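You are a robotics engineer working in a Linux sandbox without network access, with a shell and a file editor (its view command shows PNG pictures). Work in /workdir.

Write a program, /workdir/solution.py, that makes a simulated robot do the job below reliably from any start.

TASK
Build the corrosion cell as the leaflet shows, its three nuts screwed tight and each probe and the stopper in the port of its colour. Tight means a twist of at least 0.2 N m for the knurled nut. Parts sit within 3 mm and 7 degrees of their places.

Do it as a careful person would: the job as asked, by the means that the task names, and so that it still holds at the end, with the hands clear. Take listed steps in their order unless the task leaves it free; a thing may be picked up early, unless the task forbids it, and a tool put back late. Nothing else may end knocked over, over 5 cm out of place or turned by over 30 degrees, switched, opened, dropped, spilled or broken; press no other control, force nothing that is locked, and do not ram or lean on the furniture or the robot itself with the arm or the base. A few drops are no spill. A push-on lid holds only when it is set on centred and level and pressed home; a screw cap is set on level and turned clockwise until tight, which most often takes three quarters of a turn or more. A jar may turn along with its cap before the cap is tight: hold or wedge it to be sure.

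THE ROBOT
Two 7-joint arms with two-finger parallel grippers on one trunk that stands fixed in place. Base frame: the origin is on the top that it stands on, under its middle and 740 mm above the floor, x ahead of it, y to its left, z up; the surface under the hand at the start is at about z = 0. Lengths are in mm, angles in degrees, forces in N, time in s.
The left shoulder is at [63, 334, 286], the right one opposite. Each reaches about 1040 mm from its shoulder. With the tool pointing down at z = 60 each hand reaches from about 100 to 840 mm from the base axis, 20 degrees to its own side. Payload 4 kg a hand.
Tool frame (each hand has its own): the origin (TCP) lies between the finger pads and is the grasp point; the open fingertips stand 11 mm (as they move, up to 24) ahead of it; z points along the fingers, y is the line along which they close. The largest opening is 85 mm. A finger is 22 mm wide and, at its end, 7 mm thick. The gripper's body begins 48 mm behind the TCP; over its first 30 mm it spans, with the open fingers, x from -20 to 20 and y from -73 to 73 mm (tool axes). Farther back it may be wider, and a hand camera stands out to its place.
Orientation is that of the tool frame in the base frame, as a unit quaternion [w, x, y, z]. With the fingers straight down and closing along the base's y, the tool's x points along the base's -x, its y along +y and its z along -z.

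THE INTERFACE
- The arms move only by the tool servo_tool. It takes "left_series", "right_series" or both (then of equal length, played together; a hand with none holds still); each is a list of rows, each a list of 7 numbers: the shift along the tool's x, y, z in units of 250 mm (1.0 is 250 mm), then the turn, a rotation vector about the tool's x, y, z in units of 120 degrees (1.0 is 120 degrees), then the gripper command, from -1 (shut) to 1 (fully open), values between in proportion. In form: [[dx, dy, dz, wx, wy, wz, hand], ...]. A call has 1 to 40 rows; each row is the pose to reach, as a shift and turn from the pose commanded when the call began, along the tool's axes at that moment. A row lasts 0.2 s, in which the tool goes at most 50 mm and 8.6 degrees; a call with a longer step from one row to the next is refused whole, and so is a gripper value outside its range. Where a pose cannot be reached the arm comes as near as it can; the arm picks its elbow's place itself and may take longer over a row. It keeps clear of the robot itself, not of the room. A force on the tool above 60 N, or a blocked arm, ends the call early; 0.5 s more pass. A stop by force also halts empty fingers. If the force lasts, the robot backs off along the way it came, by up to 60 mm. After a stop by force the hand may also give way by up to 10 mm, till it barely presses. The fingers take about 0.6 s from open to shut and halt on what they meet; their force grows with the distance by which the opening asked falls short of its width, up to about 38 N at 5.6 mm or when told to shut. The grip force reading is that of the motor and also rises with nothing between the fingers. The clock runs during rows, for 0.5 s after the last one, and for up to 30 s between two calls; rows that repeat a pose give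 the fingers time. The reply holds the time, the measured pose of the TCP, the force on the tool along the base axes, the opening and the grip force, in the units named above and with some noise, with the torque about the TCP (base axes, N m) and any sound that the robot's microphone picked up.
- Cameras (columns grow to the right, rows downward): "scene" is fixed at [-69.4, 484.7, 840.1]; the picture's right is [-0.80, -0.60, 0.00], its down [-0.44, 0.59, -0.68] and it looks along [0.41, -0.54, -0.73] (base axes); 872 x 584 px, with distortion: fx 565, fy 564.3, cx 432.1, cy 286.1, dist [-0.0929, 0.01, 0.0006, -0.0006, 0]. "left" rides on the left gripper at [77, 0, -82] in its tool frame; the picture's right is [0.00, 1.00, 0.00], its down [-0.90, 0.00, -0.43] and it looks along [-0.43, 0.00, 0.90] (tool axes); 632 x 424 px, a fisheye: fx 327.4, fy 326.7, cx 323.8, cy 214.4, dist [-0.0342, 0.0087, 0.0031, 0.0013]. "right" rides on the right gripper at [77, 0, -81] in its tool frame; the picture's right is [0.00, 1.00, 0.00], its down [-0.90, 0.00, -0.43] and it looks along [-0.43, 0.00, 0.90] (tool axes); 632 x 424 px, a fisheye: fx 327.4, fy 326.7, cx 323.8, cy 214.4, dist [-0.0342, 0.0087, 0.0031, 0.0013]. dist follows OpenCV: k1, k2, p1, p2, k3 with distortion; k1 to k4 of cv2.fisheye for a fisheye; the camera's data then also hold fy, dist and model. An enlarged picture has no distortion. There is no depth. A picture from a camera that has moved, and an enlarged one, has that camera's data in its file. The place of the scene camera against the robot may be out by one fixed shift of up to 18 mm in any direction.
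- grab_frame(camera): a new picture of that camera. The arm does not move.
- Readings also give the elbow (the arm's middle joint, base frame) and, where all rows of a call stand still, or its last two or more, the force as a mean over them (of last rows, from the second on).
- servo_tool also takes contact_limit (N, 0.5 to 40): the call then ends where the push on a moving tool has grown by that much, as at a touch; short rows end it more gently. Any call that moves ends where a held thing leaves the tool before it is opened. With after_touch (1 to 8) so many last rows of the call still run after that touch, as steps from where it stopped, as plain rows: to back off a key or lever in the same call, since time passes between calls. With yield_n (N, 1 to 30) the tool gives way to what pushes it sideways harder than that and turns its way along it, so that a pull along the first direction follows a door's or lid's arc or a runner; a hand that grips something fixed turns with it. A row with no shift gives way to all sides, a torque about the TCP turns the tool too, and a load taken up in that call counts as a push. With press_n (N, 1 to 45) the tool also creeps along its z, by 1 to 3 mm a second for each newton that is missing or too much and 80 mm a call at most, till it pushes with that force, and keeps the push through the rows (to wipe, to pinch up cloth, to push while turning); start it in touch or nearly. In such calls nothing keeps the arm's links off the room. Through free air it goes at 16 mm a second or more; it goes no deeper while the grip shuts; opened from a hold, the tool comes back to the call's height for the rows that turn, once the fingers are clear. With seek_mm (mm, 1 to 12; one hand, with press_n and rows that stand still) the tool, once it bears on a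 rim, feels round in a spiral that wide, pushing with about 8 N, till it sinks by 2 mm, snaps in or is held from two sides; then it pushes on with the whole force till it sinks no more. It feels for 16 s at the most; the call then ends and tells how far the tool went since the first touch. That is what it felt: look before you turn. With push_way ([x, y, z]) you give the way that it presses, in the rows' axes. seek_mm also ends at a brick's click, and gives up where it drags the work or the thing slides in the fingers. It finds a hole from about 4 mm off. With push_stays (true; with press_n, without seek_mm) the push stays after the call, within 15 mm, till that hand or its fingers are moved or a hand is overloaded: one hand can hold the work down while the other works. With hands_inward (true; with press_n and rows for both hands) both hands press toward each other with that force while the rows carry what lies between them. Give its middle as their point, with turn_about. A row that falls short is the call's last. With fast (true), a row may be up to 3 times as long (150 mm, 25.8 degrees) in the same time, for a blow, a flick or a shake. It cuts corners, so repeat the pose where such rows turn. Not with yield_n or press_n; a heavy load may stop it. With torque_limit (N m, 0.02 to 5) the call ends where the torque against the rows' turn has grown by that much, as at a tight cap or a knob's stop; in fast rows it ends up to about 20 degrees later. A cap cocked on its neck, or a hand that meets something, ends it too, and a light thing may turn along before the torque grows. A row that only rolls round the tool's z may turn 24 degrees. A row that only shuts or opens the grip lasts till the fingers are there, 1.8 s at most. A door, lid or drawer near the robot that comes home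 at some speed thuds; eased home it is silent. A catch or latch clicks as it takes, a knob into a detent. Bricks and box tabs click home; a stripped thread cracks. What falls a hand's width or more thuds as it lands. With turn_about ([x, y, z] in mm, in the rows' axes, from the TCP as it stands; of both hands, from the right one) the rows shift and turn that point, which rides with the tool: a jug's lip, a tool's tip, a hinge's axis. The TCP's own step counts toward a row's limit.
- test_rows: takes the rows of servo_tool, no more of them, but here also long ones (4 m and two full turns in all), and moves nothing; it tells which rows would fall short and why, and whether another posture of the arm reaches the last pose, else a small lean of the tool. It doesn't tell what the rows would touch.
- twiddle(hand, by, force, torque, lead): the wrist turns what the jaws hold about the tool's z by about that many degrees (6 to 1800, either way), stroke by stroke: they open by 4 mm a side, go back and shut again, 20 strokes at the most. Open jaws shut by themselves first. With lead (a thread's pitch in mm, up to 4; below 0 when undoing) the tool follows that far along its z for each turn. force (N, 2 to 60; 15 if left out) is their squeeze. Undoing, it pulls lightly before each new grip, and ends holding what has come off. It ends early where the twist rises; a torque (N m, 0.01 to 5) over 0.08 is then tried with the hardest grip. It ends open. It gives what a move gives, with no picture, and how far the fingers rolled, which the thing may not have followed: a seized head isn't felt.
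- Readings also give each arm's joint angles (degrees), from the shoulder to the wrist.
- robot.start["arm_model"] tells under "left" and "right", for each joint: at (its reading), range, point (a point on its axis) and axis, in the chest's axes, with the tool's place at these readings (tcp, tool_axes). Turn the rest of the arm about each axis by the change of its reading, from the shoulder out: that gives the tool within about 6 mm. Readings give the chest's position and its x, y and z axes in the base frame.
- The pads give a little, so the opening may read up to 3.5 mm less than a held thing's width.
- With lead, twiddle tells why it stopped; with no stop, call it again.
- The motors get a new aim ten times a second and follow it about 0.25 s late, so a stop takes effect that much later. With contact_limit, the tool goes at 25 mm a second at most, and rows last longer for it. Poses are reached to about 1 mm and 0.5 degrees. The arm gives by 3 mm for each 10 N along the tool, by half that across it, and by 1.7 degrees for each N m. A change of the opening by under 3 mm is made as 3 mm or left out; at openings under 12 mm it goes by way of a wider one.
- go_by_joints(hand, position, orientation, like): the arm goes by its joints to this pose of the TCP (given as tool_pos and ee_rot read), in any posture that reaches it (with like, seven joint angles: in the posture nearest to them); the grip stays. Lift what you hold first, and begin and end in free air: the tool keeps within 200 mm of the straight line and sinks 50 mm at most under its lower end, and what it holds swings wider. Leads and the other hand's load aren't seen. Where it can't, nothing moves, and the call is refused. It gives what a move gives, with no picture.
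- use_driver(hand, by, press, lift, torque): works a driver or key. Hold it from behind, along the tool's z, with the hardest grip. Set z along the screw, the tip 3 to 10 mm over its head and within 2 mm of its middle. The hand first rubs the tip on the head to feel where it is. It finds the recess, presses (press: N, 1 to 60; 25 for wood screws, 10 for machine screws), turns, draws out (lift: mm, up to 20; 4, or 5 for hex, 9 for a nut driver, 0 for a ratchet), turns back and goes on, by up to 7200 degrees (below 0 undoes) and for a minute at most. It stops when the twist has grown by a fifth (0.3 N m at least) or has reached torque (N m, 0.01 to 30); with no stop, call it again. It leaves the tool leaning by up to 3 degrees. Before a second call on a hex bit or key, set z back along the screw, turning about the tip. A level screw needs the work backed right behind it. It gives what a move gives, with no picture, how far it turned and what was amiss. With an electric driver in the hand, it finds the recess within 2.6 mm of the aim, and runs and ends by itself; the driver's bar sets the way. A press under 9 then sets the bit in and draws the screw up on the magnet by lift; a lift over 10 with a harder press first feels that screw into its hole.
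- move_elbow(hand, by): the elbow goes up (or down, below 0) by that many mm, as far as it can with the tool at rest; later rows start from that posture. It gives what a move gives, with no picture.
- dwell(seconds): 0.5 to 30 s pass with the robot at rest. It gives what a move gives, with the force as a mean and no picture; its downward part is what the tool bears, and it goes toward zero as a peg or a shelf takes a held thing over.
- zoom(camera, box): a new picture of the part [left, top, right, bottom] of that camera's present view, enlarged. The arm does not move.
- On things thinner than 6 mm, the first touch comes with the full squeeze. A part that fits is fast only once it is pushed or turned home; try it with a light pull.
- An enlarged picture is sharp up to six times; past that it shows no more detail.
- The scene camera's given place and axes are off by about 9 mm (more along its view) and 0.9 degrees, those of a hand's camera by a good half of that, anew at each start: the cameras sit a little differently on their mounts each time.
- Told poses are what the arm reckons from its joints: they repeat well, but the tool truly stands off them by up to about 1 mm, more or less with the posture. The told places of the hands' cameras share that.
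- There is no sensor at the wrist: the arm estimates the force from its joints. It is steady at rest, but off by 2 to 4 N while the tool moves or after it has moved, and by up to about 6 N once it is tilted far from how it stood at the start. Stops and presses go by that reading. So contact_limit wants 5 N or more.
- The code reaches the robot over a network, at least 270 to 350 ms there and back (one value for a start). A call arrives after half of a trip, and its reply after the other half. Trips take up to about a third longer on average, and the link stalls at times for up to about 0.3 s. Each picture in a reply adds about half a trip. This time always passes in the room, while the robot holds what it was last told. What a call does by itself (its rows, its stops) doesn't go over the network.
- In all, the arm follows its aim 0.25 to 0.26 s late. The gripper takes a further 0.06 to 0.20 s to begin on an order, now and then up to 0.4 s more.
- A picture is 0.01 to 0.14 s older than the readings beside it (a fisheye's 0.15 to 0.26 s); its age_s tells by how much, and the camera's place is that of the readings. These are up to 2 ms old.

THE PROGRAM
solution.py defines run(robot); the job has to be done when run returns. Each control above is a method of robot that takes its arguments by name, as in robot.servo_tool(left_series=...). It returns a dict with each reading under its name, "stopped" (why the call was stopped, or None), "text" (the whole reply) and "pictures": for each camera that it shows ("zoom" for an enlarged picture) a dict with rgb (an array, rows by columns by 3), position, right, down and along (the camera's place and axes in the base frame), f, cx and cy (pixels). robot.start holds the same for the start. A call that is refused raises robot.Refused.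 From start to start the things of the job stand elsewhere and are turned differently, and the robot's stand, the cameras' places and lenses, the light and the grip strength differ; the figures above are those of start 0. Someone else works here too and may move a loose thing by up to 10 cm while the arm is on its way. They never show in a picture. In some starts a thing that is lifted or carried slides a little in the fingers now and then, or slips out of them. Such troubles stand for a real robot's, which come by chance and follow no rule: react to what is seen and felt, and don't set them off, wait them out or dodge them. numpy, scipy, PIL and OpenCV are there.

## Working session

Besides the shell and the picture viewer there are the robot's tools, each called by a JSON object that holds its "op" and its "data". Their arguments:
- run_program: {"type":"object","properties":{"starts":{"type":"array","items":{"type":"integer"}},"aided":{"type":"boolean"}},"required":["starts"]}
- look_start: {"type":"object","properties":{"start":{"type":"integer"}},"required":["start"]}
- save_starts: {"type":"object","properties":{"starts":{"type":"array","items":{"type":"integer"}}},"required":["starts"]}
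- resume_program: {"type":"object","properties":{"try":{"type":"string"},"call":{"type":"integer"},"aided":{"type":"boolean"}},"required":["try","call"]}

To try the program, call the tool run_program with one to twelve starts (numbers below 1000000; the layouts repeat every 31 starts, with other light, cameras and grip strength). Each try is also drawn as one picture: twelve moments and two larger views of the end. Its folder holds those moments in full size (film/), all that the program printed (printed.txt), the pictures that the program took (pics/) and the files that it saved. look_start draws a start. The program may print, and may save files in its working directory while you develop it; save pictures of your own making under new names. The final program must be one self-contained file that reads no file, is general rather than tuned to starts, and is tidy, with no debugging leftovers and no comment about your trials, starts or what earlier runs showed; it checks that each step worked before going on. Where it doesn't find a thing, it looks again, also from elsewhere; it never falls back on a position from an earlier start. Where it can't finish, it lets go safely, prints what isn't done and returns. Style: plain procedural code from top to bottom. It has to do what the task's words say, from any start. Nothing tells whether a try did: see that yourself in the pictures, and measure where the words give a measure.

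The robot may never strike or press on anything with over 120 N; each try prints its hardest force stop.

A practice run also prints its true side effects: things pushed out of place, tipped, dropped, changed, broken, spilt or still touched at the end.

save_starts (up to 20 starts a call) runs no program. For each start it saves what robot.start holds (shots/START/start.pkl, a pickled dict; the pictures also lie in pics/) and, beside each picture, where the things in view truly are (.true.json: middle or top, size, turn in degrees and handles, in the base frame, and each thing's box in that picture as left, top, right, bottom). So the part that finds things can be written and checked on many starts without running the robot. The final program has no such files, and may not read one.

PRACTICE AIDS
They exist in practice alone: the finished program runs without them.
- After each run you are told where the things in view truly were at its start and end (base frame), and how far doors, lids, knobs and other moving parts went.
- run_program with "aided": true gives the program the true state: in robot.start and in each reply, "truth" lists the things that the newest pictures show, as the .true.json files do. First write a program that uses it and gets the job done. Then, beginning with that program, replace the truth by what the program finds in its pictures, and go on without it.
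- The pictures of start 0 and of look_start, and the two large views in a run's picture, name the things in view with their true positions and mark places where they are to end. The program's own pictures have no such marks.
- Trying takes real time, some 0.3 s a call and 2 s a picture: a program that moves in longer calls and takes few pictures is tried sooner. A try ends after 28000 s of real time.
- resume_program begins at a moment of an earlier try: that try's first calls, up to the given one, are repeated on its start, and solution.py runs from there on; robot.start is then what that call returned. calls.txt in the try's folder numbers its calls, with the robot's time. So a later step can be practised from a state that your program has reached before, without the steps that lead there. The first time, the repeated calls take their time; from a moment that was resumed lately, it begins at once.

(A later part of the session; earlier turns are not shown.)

```bash
cd /workdir; cat src/p2_plan.py
```

```text
# ---------------------------------------------------------------- choosing grips that reach and touch nothing

def beads(points, radius=0.0):
    points = np.asarray(points, float)
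    return np.column_stack([points, np.full(len(points), radius)])


def body(thing):
    """A thing's upper surface, as beads: rows of x, y, z and radius."""
    if thing.kind == "base":
        side = np.linspace(-PLATE_HALF, PLATE_HALF, 15)
        studs = [STUD_RADIUS * spoke(a) + z * UP for a in STUD_BEARINGS for z in np.arange(STUD_TOP - 3, 14, -6)]
        parts = [beads(grid(side, side, [PLATE_TOP])), beads(circle(58.5, 22, 60), 3), beads(studs, 3)]
    elif thing.kind == "holder":
        x, y = HOLDER_HALF
        parts = [beads(grid(np.linspace(-x, x, 21), np.linspace(-y, y, 15), [HOLDER_TOP])),
                 beads(grid(np.linspace(-x, x, 15), [-y, y], [20, 40, 60, 80])),
                 beads(grid([-x, x], np.linspace(-y, y, 11), [20, 40, 60, 80])),
                 beads(grid(np.linspace(-x, x, 21), [-y - 4, y + 4], [4]))]
    elif thing.kind == "leaflet":
        panel = grid(np.linspace(-LEAFLET_HALF, LEAFLET_HALF, 29), np.linspace(0, LEAFLET_DEPTH, 23), [0])
        parts = [beads(panel + np.outer(panel[:, 1], UP) * LEAFLET_TOP / LEAFLET_DEPTH, 2 + 4 * panel[:, 1] / LEAFLET_DEPTH)]
    elif thing.kind == "lid":
        rim = lid_rim(LID_THICKNESS, 60)
        parts = [beads(rim), beads(rim * [0.6, 0.6, 1]), beads(circle(BOSS_RADIUS, SHAPES["lid"].height, 12))]
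    else:
        shape = SHAPES[thing.kind]
        top = shape.height + (8 if thing.kind == "probe" else 0)
        parts = [beads(circle(shape.radius, z, int(shape.radius) + 4)) for z in np.arange(top, 0, -20)]
    rows = np.vstack(parts)
    return np.column_stack([on(thing, rows[:, :3]), rows[:, 3]])


def robot_body():
    """The trunk between the arms, and the arms' own columns."""
    pole = np.linspace([0, 0, 105], [-180, 0, 800], 50)
    plate = grid(np.linspace(-118, 76, 21), np.linspace(-32, 32, 7), [88, 112])
    parts = [beads(pole, 21), beads(plate, 3), beads(grid([0], [0], np.arange(0, 70, 10)), 54)]
    for x, y, z in SHOULDER.values():
        parts += [beads(grid([x], [y], np.arange(0, z, 15)), 51), beads([[x, y, z]], 76)]
    return np.vstack(parts)


def obstacles(without=()):
    return np.vstack([robot_body()] + [body(thing) for name, thing in state.things.items() if name not in without])


def hand_boxes(width):
    """The hand in its own frame, as the low and high corners of boxes."""
    half, tip = width / 2, fingertip(width)
    span = 64 + width / 8
    return np.array([
        [[-11, half, tip - 12], [11, half + 8, tip]],
        [[-11, -half - 8, tip - 12], [11, -half, tip]],
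        [[-11, half, tip - 45], [11, half + 13, tip - 12]],
        [[-11, -half - 13, tip - 45], [11, -half, tip - 12]],
        [[-19, 0.7 * half, -60], [19, half + 33, tip - 41]],
        [[-19, -half - 33, -60], [19, -0.7 * half, tip - 41]],
        [[-20, -span, -100], [20, span, -55]],
        [[-38, -42, -330], [38, 42, -82]],
        [[-54, -20, -118], [-30, 20, -82]],
        [[30, -16, -125], [104, 16, -78]],
        [[30, -50, -165], [82, 50, -138]],
    ], float)


def room(boxes, p, R, rows):
    """The least distance from boxes that ride on the tool to these beads, up to 40 mm."""
    local = (rows[:, :3] - p) @ R
    low, high = boxes[:, 0].min(0), boxes[:, 1].max(0)
    near = (np.abs(local - (low + high) / 2) < (high - low) / 2 + rows[:, 3:] + 40).all(1)
    outside = np.maximum(np.maximum(boxes[:, :1] - local[near], local[near] - boxes[:, 1:]), 0)
    return (np.linalg.norm(outside, axis=2) - rows[near, 3]).min(initial=40.0)


def lowest_points(boxes, p, R):
    return p[2] + np.minimum(boxes[:, 0] * R[2], boxes[:, 1] * R[2]).sum(1)


def clears_table(p, R):
    """Whether all of the hand but the fingers stays well above the table."""
    return lowest_points(hand_boxes(40)[4:], p, R).min() > 18


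def clearance(p, R, width, way, rows):
    """The least distance from the hand to these beads as it comes down, and then along way to the pose."""
    boxes = hand_boxes(width)
    rows = rows[rows[:, 2] + rows[:, 3] > lowest_points(boxes, p, R).min() - 1]
    offsets = [back * way for back in (0, 35, 80, HOVER)] + [HOVER * way + up * UP for up in (70, 150)]
    return min(room(boxes, p + offset, R, rows) for offset in offsets)


def strain(hand, p, R):
    """How awkward a pose is for the arm; infinite where it is out of reach."""
    distance = np.linalg.norm(wrist_of(hand, p, R))
    if not 262 < distance < 700:
        return math.inf
    joints, twist = posture(hand, p, R), twist_of(hand, p, R)
    swing_angle, _, _, _, roll, bend, spin = np.abs(joints)
    if joints[5] < -15:  # The wrist gets there by rolling round, not by bending back.
        roll, spin = 180 - roll, 180 - spin
    if swing_angle > 150 or bend > 110 or roll > 135 or abs(twist) > 165:
        return math.inf
    twist_when_upright = twist + wrap(bearing(wrist_of(hand, p, R)) - bearing(p - SHOULDER[hand]))
    near_limits = 2 * max(0, spin - 140, abs(twist) - 150, abs(twist_when_upright) - 150) + max(0, bend - 95)
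    return (spin / 60) ** 2 + (roll / 40) ** 2 + near_limits + max(0, 310 - distance, distance - 630) / 5


def pose_cost(hand, p, R, width, way, rows):
    cost = strain(hand, p, R)
    if math.isinf(cost):
        return cost
    least = clearance(p, R, width, way, rows)
    return math.inf if least < 3 else cost + 60 / least


def new_grip(kind, lean=0.0, tip=0.0, side=1):
    """A way to hold a thing. tip: the change of lean on the way; side: of the tube's axis; play: of the open fingers."""
    return SimpleNamespace(lean=lean, tip=tip, side=side, width=SHAPES[kind].width, play=20.0, makeshift=False)


def makeshift_grips(thing, lean):
    """Ways to get a lying thing out of a tight place: the pads skew to its axis, or on its rod. along: where on its axis."""
    shape, rod = SHAPES[thing.kind], rod_of(thing.name)
    ways = [(skew, shape.height / 2, np.abs(spoke(skew)) @ [shape.width, shape.height, 0]) for skew in SKEWS.get(thing.kind, ())]
    ways += [(skew, -along, 2 * ROD_RADIUS + 0.4 * abs(skew)) for along in np.arange(rod - 8, 12, -20) for skew in (0, 20, -20)]
    ways += [(90, (shape.height - rod) / 2, shape.height + rod)] if 0 < rod < 30 else []
    return [SimpleNamespace(lean=lean, tip=0.0, side=1, width=float(width), play=11.0, makeshift=True, skew=skew, along=along)
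            for skew, along, width in ways]


def grip_pose(thing, heading, grip):
    """Where the tool stands when it holds a thing, the pads clear of what it rests on now and after the tip."""
    shape, R, axis = SHAPES[thing.kind], tool_axes(heading, grip.lean), thing.axes[:, 2]
    gap = 3.0 if thing.kind == "disc" and grip.lean else shape.gap
    pad, on_rod = np.array([11 * R[:, 0], 8 * R[:, 2]]), grip.makeshift and grip.along < 0
    if grip.makeshift:
        pinch = on(thing, grip.along * UP) - (shape.radius - 12) * R[:, 2]
    else:
        pinch = thing.at + grip.side * shape.wall * R[:, 1] + (gap + np.abs(pad @ axis).sum()) * axis
    for up in (UP, R @ tool_axes(heading, grip.lean + grip.tip)[2]):
        floor = on(thing, -rod_of(thing.name) * UP) @ up - 2 if on_rod else underside(thing, up) + 2.5
        pinch = pinch + max(0.0, floor + np.abs(pad @ up).sum() - pinch @ up) * up
    return pinch - (fingertip(grip.width) - 8) * R[:, 2], R


def way_in(kind, R):
    """Probes are approached and left straight from above, everything else along the fingers."""
    return UP if kind == "probe" else -R[:, 2]


def snags(thing, way, rows):
    """Whether a thing that is drawn off along a slanting way runs into these beads."""
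    shape = SHAPES[thing.kind]
    local = (rows[:, :3] - middle_of(thing) - np.outer([30, 60, 90, HOVER], way)[:, None]) @ thing.axes
    inside = (np.hypot(local[..., 0], local[..., 1]) - shape.radius < rows[:, 3] + 3) & (np.abs(local[..., 2]) - shape.height / 2 < rows[:, 3] + 3)
    return way[2] < 0.999 and inside.any()


def pose_costs(hand, thing, poses, width, rows):
    """What speaks against each of these poses of a hand at a thing."""
    p, R = poses[0]
    rows = rows[np.hypot(*(rows[:, :2] - p[:2]).T) < 260 + 2 * SHAPES[thing.kind].wall + 450 * math.hypot(*R[:2, 2])]
    costs = np.array([pose_cost(hand, p, R, min(width, 85), way_in(thing.kind, R), rows) for p, R in poses])
    return np.array([cost + 40 * (cost < math.inf and snags(thing, way_in(thing.kind, R), rows)) for cost, (_, R) in zip(costs, poses)])


def facings(thing):
    """The headings at which the pads can close across a thing, each set with the thing's tilt toward them."""
    if lie_of(thing) != 90:
        return [(HEADINGS, lie_of(thing))]
    azimuth, tilt = np.array([bearing(thing.axes[:, 2])]), tilt_of(thing)
    return [(azimuth, tilt), (azimuth + 180, -tilt)]


def grips(thing, goal, leans):
    """The ways to take a thing and have it lie as at goal, the plainest first: cost, grip, first and last headings."""
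    kind, shape, options = thing.kind, SHAPES[thing.kind], []
    for (firsts, before), (lasts, after), lean in itertools.product(facings(thing), facings(goal), leans):
        tip = wrap(after - before)
        cost = max(abs(lean), abs(lean + tip)) + max(0, tip) / 3 * (kind == "probe")
        if abs(tip) < 120 and abs(wrap(lean - before)) <= shape.slant:
            options += [(cost, new_grip(kind, lean, tip, side), firsts, lasts) for side in ((1, -1) if shape.wall else (1,))]
        if lie_of(thing) == lie_of(goal) == 90 and abs(tip) < 20 and lean in LEANS:
            options += [(abs(lean) + (20 if grip.skew == 90 else 60), grip, firsts + grip.skew, lasts + grip.skew)
                        for grip in makeshift_grips(thing, lean)]
    return sorted(options, key=lambda option: option[0])


def plan_carry(thing, goal, leans, shunned=()):
    """The cheapest way for one hand to take a thing and set it down at goal, or None."""
    rows, keyed = obstacles([thing.name]), goal.seat and thing.kind == "lid"
    best = None
    for askew, grip, firsts, lasts in grips(thing, goal, leans):
        if cost_of(best) < askew + 12:
            break
        lasts = lasts + (wrap(yaw_of(goal) - yaw_of(thing)) if keyed else 0.0)
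        p, R = grip_pose(thing, firsts[0], grip)
        hold, last = (thing.at - p) @ R, tool_axes(lasts[0], grip.lean + grip.tip)
        if not (clears_table(p, R) and clears_table(goal.at - last @ hold, last)):
            continue
        taking = [grip_pose(thing, heading, grip) for heading in firsts]
        for hand in HANDS:
            take = pose_costs(hand, thing, taking, grip.width + grip.play, rows)
            for earlier in shunned:
                if (earlier.hand, earlier.lean) == (hand, grip.lean):
                    take[np.abs(wrap(firsts - earlier.take)) < 25] += 15
            if np.isinf(take).all():
                continue
            leaving = [(goal.at - R @ hold, R) for R in [tool_axes(heading, grip.lean + grip.tip) for heading in lasts]]
            leave = pose_costs(hand, goal, leaving, grip.width + 12, rows)
            i = np.argmin(take + leave if keyed else take)
            j = i if keyed else np.argmin(leave)
            if askew + take[i] + leave[j] < cost_of(best):
                best = SimpleNamespace(**vars(grip), hand=hand, take=firsts[i], leave=lasts[j], goal=goal, cost=askew + take[i] + leave[j])
    return best


def cost_of(plan):
    return plan.cost if plan else math.inf


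def as_goal(thing, seat=False):
    """A goal is the thing as it is to end. Its entry is how far it goes into something on the way there."""
    entry = ENTRY[thing.kind] if seat and thing.kind in ENTRY else 0.0 if lie_of(thing) else rod_of(thing.name)
    return SimpleNamespace(**{**vars(thing), "entry": entry, "seat": seat})


def off_table(at):
    """How far a place lies outside that part of the table on which the kit and the robot stand."""
    return (state.table @ [at[0], at[1], 1]).max()


def resting_goals(name, lie=0):
    """Ways to put a thing down on the bare table so that it can be taken again, the roomiest places first."""
    rows, shape = obstacles([name]), SHAPES[state.things[name].kind]
    rows = rows[rows[:, 2] - rows[:, 3] < 200]
    radius = math.hypot(shape.radius, shape.height / 2 + rod_of(name)) if lie == 90 else shape.radius
    places = []
    for at in grid(np.arange(130, 521, 20), np.arange(-400, 401, 20), [0]):
        free = (np.hypot(*(rows[:, :2] - at[:2]).T) - rows[:, 3]).min() - radius
        reach = [apart(at, SHOULDER[hand]) for hand in HANDS]
        if free > 15 and off_table(at) < -radius and max(reach) < 660 and min(reach) > 200:
            places.append((min(free, 90) - 0.1 * abs(min(reach) - 400), at))
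    chosen = []
    for _, at in sorted(places, key=lambda place: -place[0]):
        if all(apart(at, other) > 50 for other in chosen):
            chosen.append(at)
    return [as_goal(laid(name, at, lie, yaw)) for at in chosen[:8] for yaw in (range(0, 360, 45) if lie == 90 else [0])]


def plan_righting(thing, seat, shunned):
    """Plans the next step for a thing that has fallen over: to upright, or to lie where it can be set upright."""
    uprights = [seat] if thing.kind == "probe" else resting_goals(thing.name)[:3]

    def to_upright(start, shunned=()):
        return min([plan_carry(start, goal, TIPPING_LEANS, shunned) for goal in uprights], key=cost_of, default=None)

    best = to_upright(thing, shunned)
    least = cost_of(best)
    for k, goal in enumerate(resting_goals(thing.name, 90) if lie_of(thing) else ()):
        if least < 100 + 2 * k:
            break
        first = plan_carry(thing, goal, TIPPING_LEANS, shunned)
        onward = min(cost_of(first and to_upright(goal)), 110 if lie_of(thing) == 180 else math.inf)  # Lying, it can still be turned.
        cost = max(cost_of(first), onward) + 25
        if cost < least:
            best, least = first, cost
    if not best and lie_of(thing) == 180:
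        best = min([plan_carry(thing, goal, LEANS, shunned) for goal in resting_goals(thing.name, 180)[:2]], key=cost_of, default=None)
    return best


def plan_move(name, seat, shunned):
    """Plans the way to the seat; where no upright grip does it, the way to a resting place on the table."""
    thing = state.things[name]
    if name == "tube" and lie_of(thing) == 90:  # Its two ends are alike.
        plans = [(plan_righting(end, seat, shunned), end) for end in (thing, upended(thing))]
        best, state.things[name] = min(plans, key=lambda pair: cost_of(pair[0]) + 100 * bool(pair[0] and lie_of(pair[0].goal)))
        return best
    if tilt_of(thing) > 4:
        return plan_righting(thing, seat, shunned)
    if thing.kind == "probe":
        return plan_carry(thing, seat, LEANS[:7], shunned)
    best = plan_carry(thing, seat, (0,), shunned)
    least = cost_of(best)
    for goal in resting_goals(name) if least > 35 else ():
        goal.axes = thing.axes
        onward = plan_carry(goal, seat, (0,))
        first = plan_carry(thing, goal, LEANS, shunned) if cost_of(onward) + 15 < least else None
        if first and max(first.cost - abs(first.lean), onward.cost) + 15 < least:
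            best, least = first, max(first.cost - abs(first.lean), onward.cost) + 15
        if least < 45 and not best.goal.seat:
            break
    return best


def plan_stance(name):
    """The hand, the middle heading and the sweep to either side with which a nut on its stud can be turned."""
    grip = new_grip("nut")
    poses, rows = [grip_pose(state.things[name], heading, grip) for heading in HEADINGS], obstacles([name])
    costs = {hand: pose_costs(hand, state.things[name], poses, grip.width + 16, rows) for hand in HANDS}
    options = []
    for hand in HANDS:
        for tens in (9, 7, 5, 3):
            worst = ndimage.maximum_filter1d(costs[hand], 2 * tens + 1, mode="wrap")
            options.append((worst.min() + 4 * (9 - tens), hand, HEADINGS[np.argmin(worst)], 10.0 * tens))
    cost, hand, heading, sweep = min(options)
    if math.isinf(cost):
        raise Unfinished(f"no hand can turn the {name}")
    return SimpleNamespace(**vars(grip), hand=hand, heading=heading, sweep=sweep)


def rim_pose(nut, push):
    """Where the tool stands when the ends of its shut pads bear on a nut's rim, ready to push it round."""
    outward = spoke(push.way + 90)
    R = turn(np.cross(UP, outward), 12) @ tool_axes(push.heading)
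    rim = nut.at + SHAPES["nut"].height * UP + (SHAPES["nut"].radius - 2) * outward - 7 * spoke(push.way)
    return rim - fingertip(0) * R[:, 2], R


def plan_push(name):
    """The hand, its heading and the way to push a nut's rim. A push toward the cell's middle is least apt to tip it."""
    nut, rows, options = state.things[name], obstacles([name]), []
    for hand, astray, facing in itertools.product(HANDS, range(-75, 76, 15), (0, 180)):
        way = bearing(state.things["base"].at - nut.at) + astray
        push = SimpleNamespace(hand=hand, way=way, heading=way + facing)
        p, R = rim_pose(nut, push)
        push.cost = pose_cost(hand, p + 20 * UP, R, 0, UP, rows) + (astray / 25) ** 2
        options.append(push)
    best = min(options, key=cost_of)
    if math.isinf(best.cost):
        raise Unfinished(f"no hand can tighten the {name}")
    return best


def overflown(poses, rows):
    """At how many of these poses the tool stands over one of these beads."""
    return sum((np.hypot(*(rows[:, :2] - p[:2]).T) - rows[:, 3]).min() < 35 for p, _ in poses)


def route(hand, first, last, bow=0.0):
    """Poses from one pose to another at its height. The wrist goes straight, but for a bow and the arm's own column."""
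    wrists = [wrist_of(hand, *pose) for pose in (first, last)]
    (a0, a1), (r0, r1) = [bearing(wrist) for wrist in wrists], [math.hypot(*wrist[:2]) for wrist in wrists]
    t0, t1 = [twist_of(hand, *pose) for pose in (first, last)]
    lean0, lean1 = [turn(UP, -heading_of(R)) @ R for _, R in (first, last)]
    span, poses = (a1 - a0) / 180, [first]
    for s in np.linspace(0.125, 1, 8):
        chord = max(np.sinc(span), 0.0) / (np.sinc(span * (1 - s)) * (1 - s) / r0 + np.sinc(span * s) * s / r1)
        radius = r1 if s == 1 else max(chord + bow * math.sin(math.pi * s), min(r0, r1, 230))
        azimuth = a0 + s * (a1 - a0)
        R = turn(UP, azimuth + t0 + s * (t1 - t0)) @ turn(rotvec(lean1 @ lean0.T), s) @ lean0
        p = level_with(SHOULDER[hand] + radius * spoke(azimuth) + WRIST_TO_TCP * R[:, 2], first[0][2])
        poses += steps(poses[-1], within_reach(hand, p, R), 36)
    return poses[1:]
```

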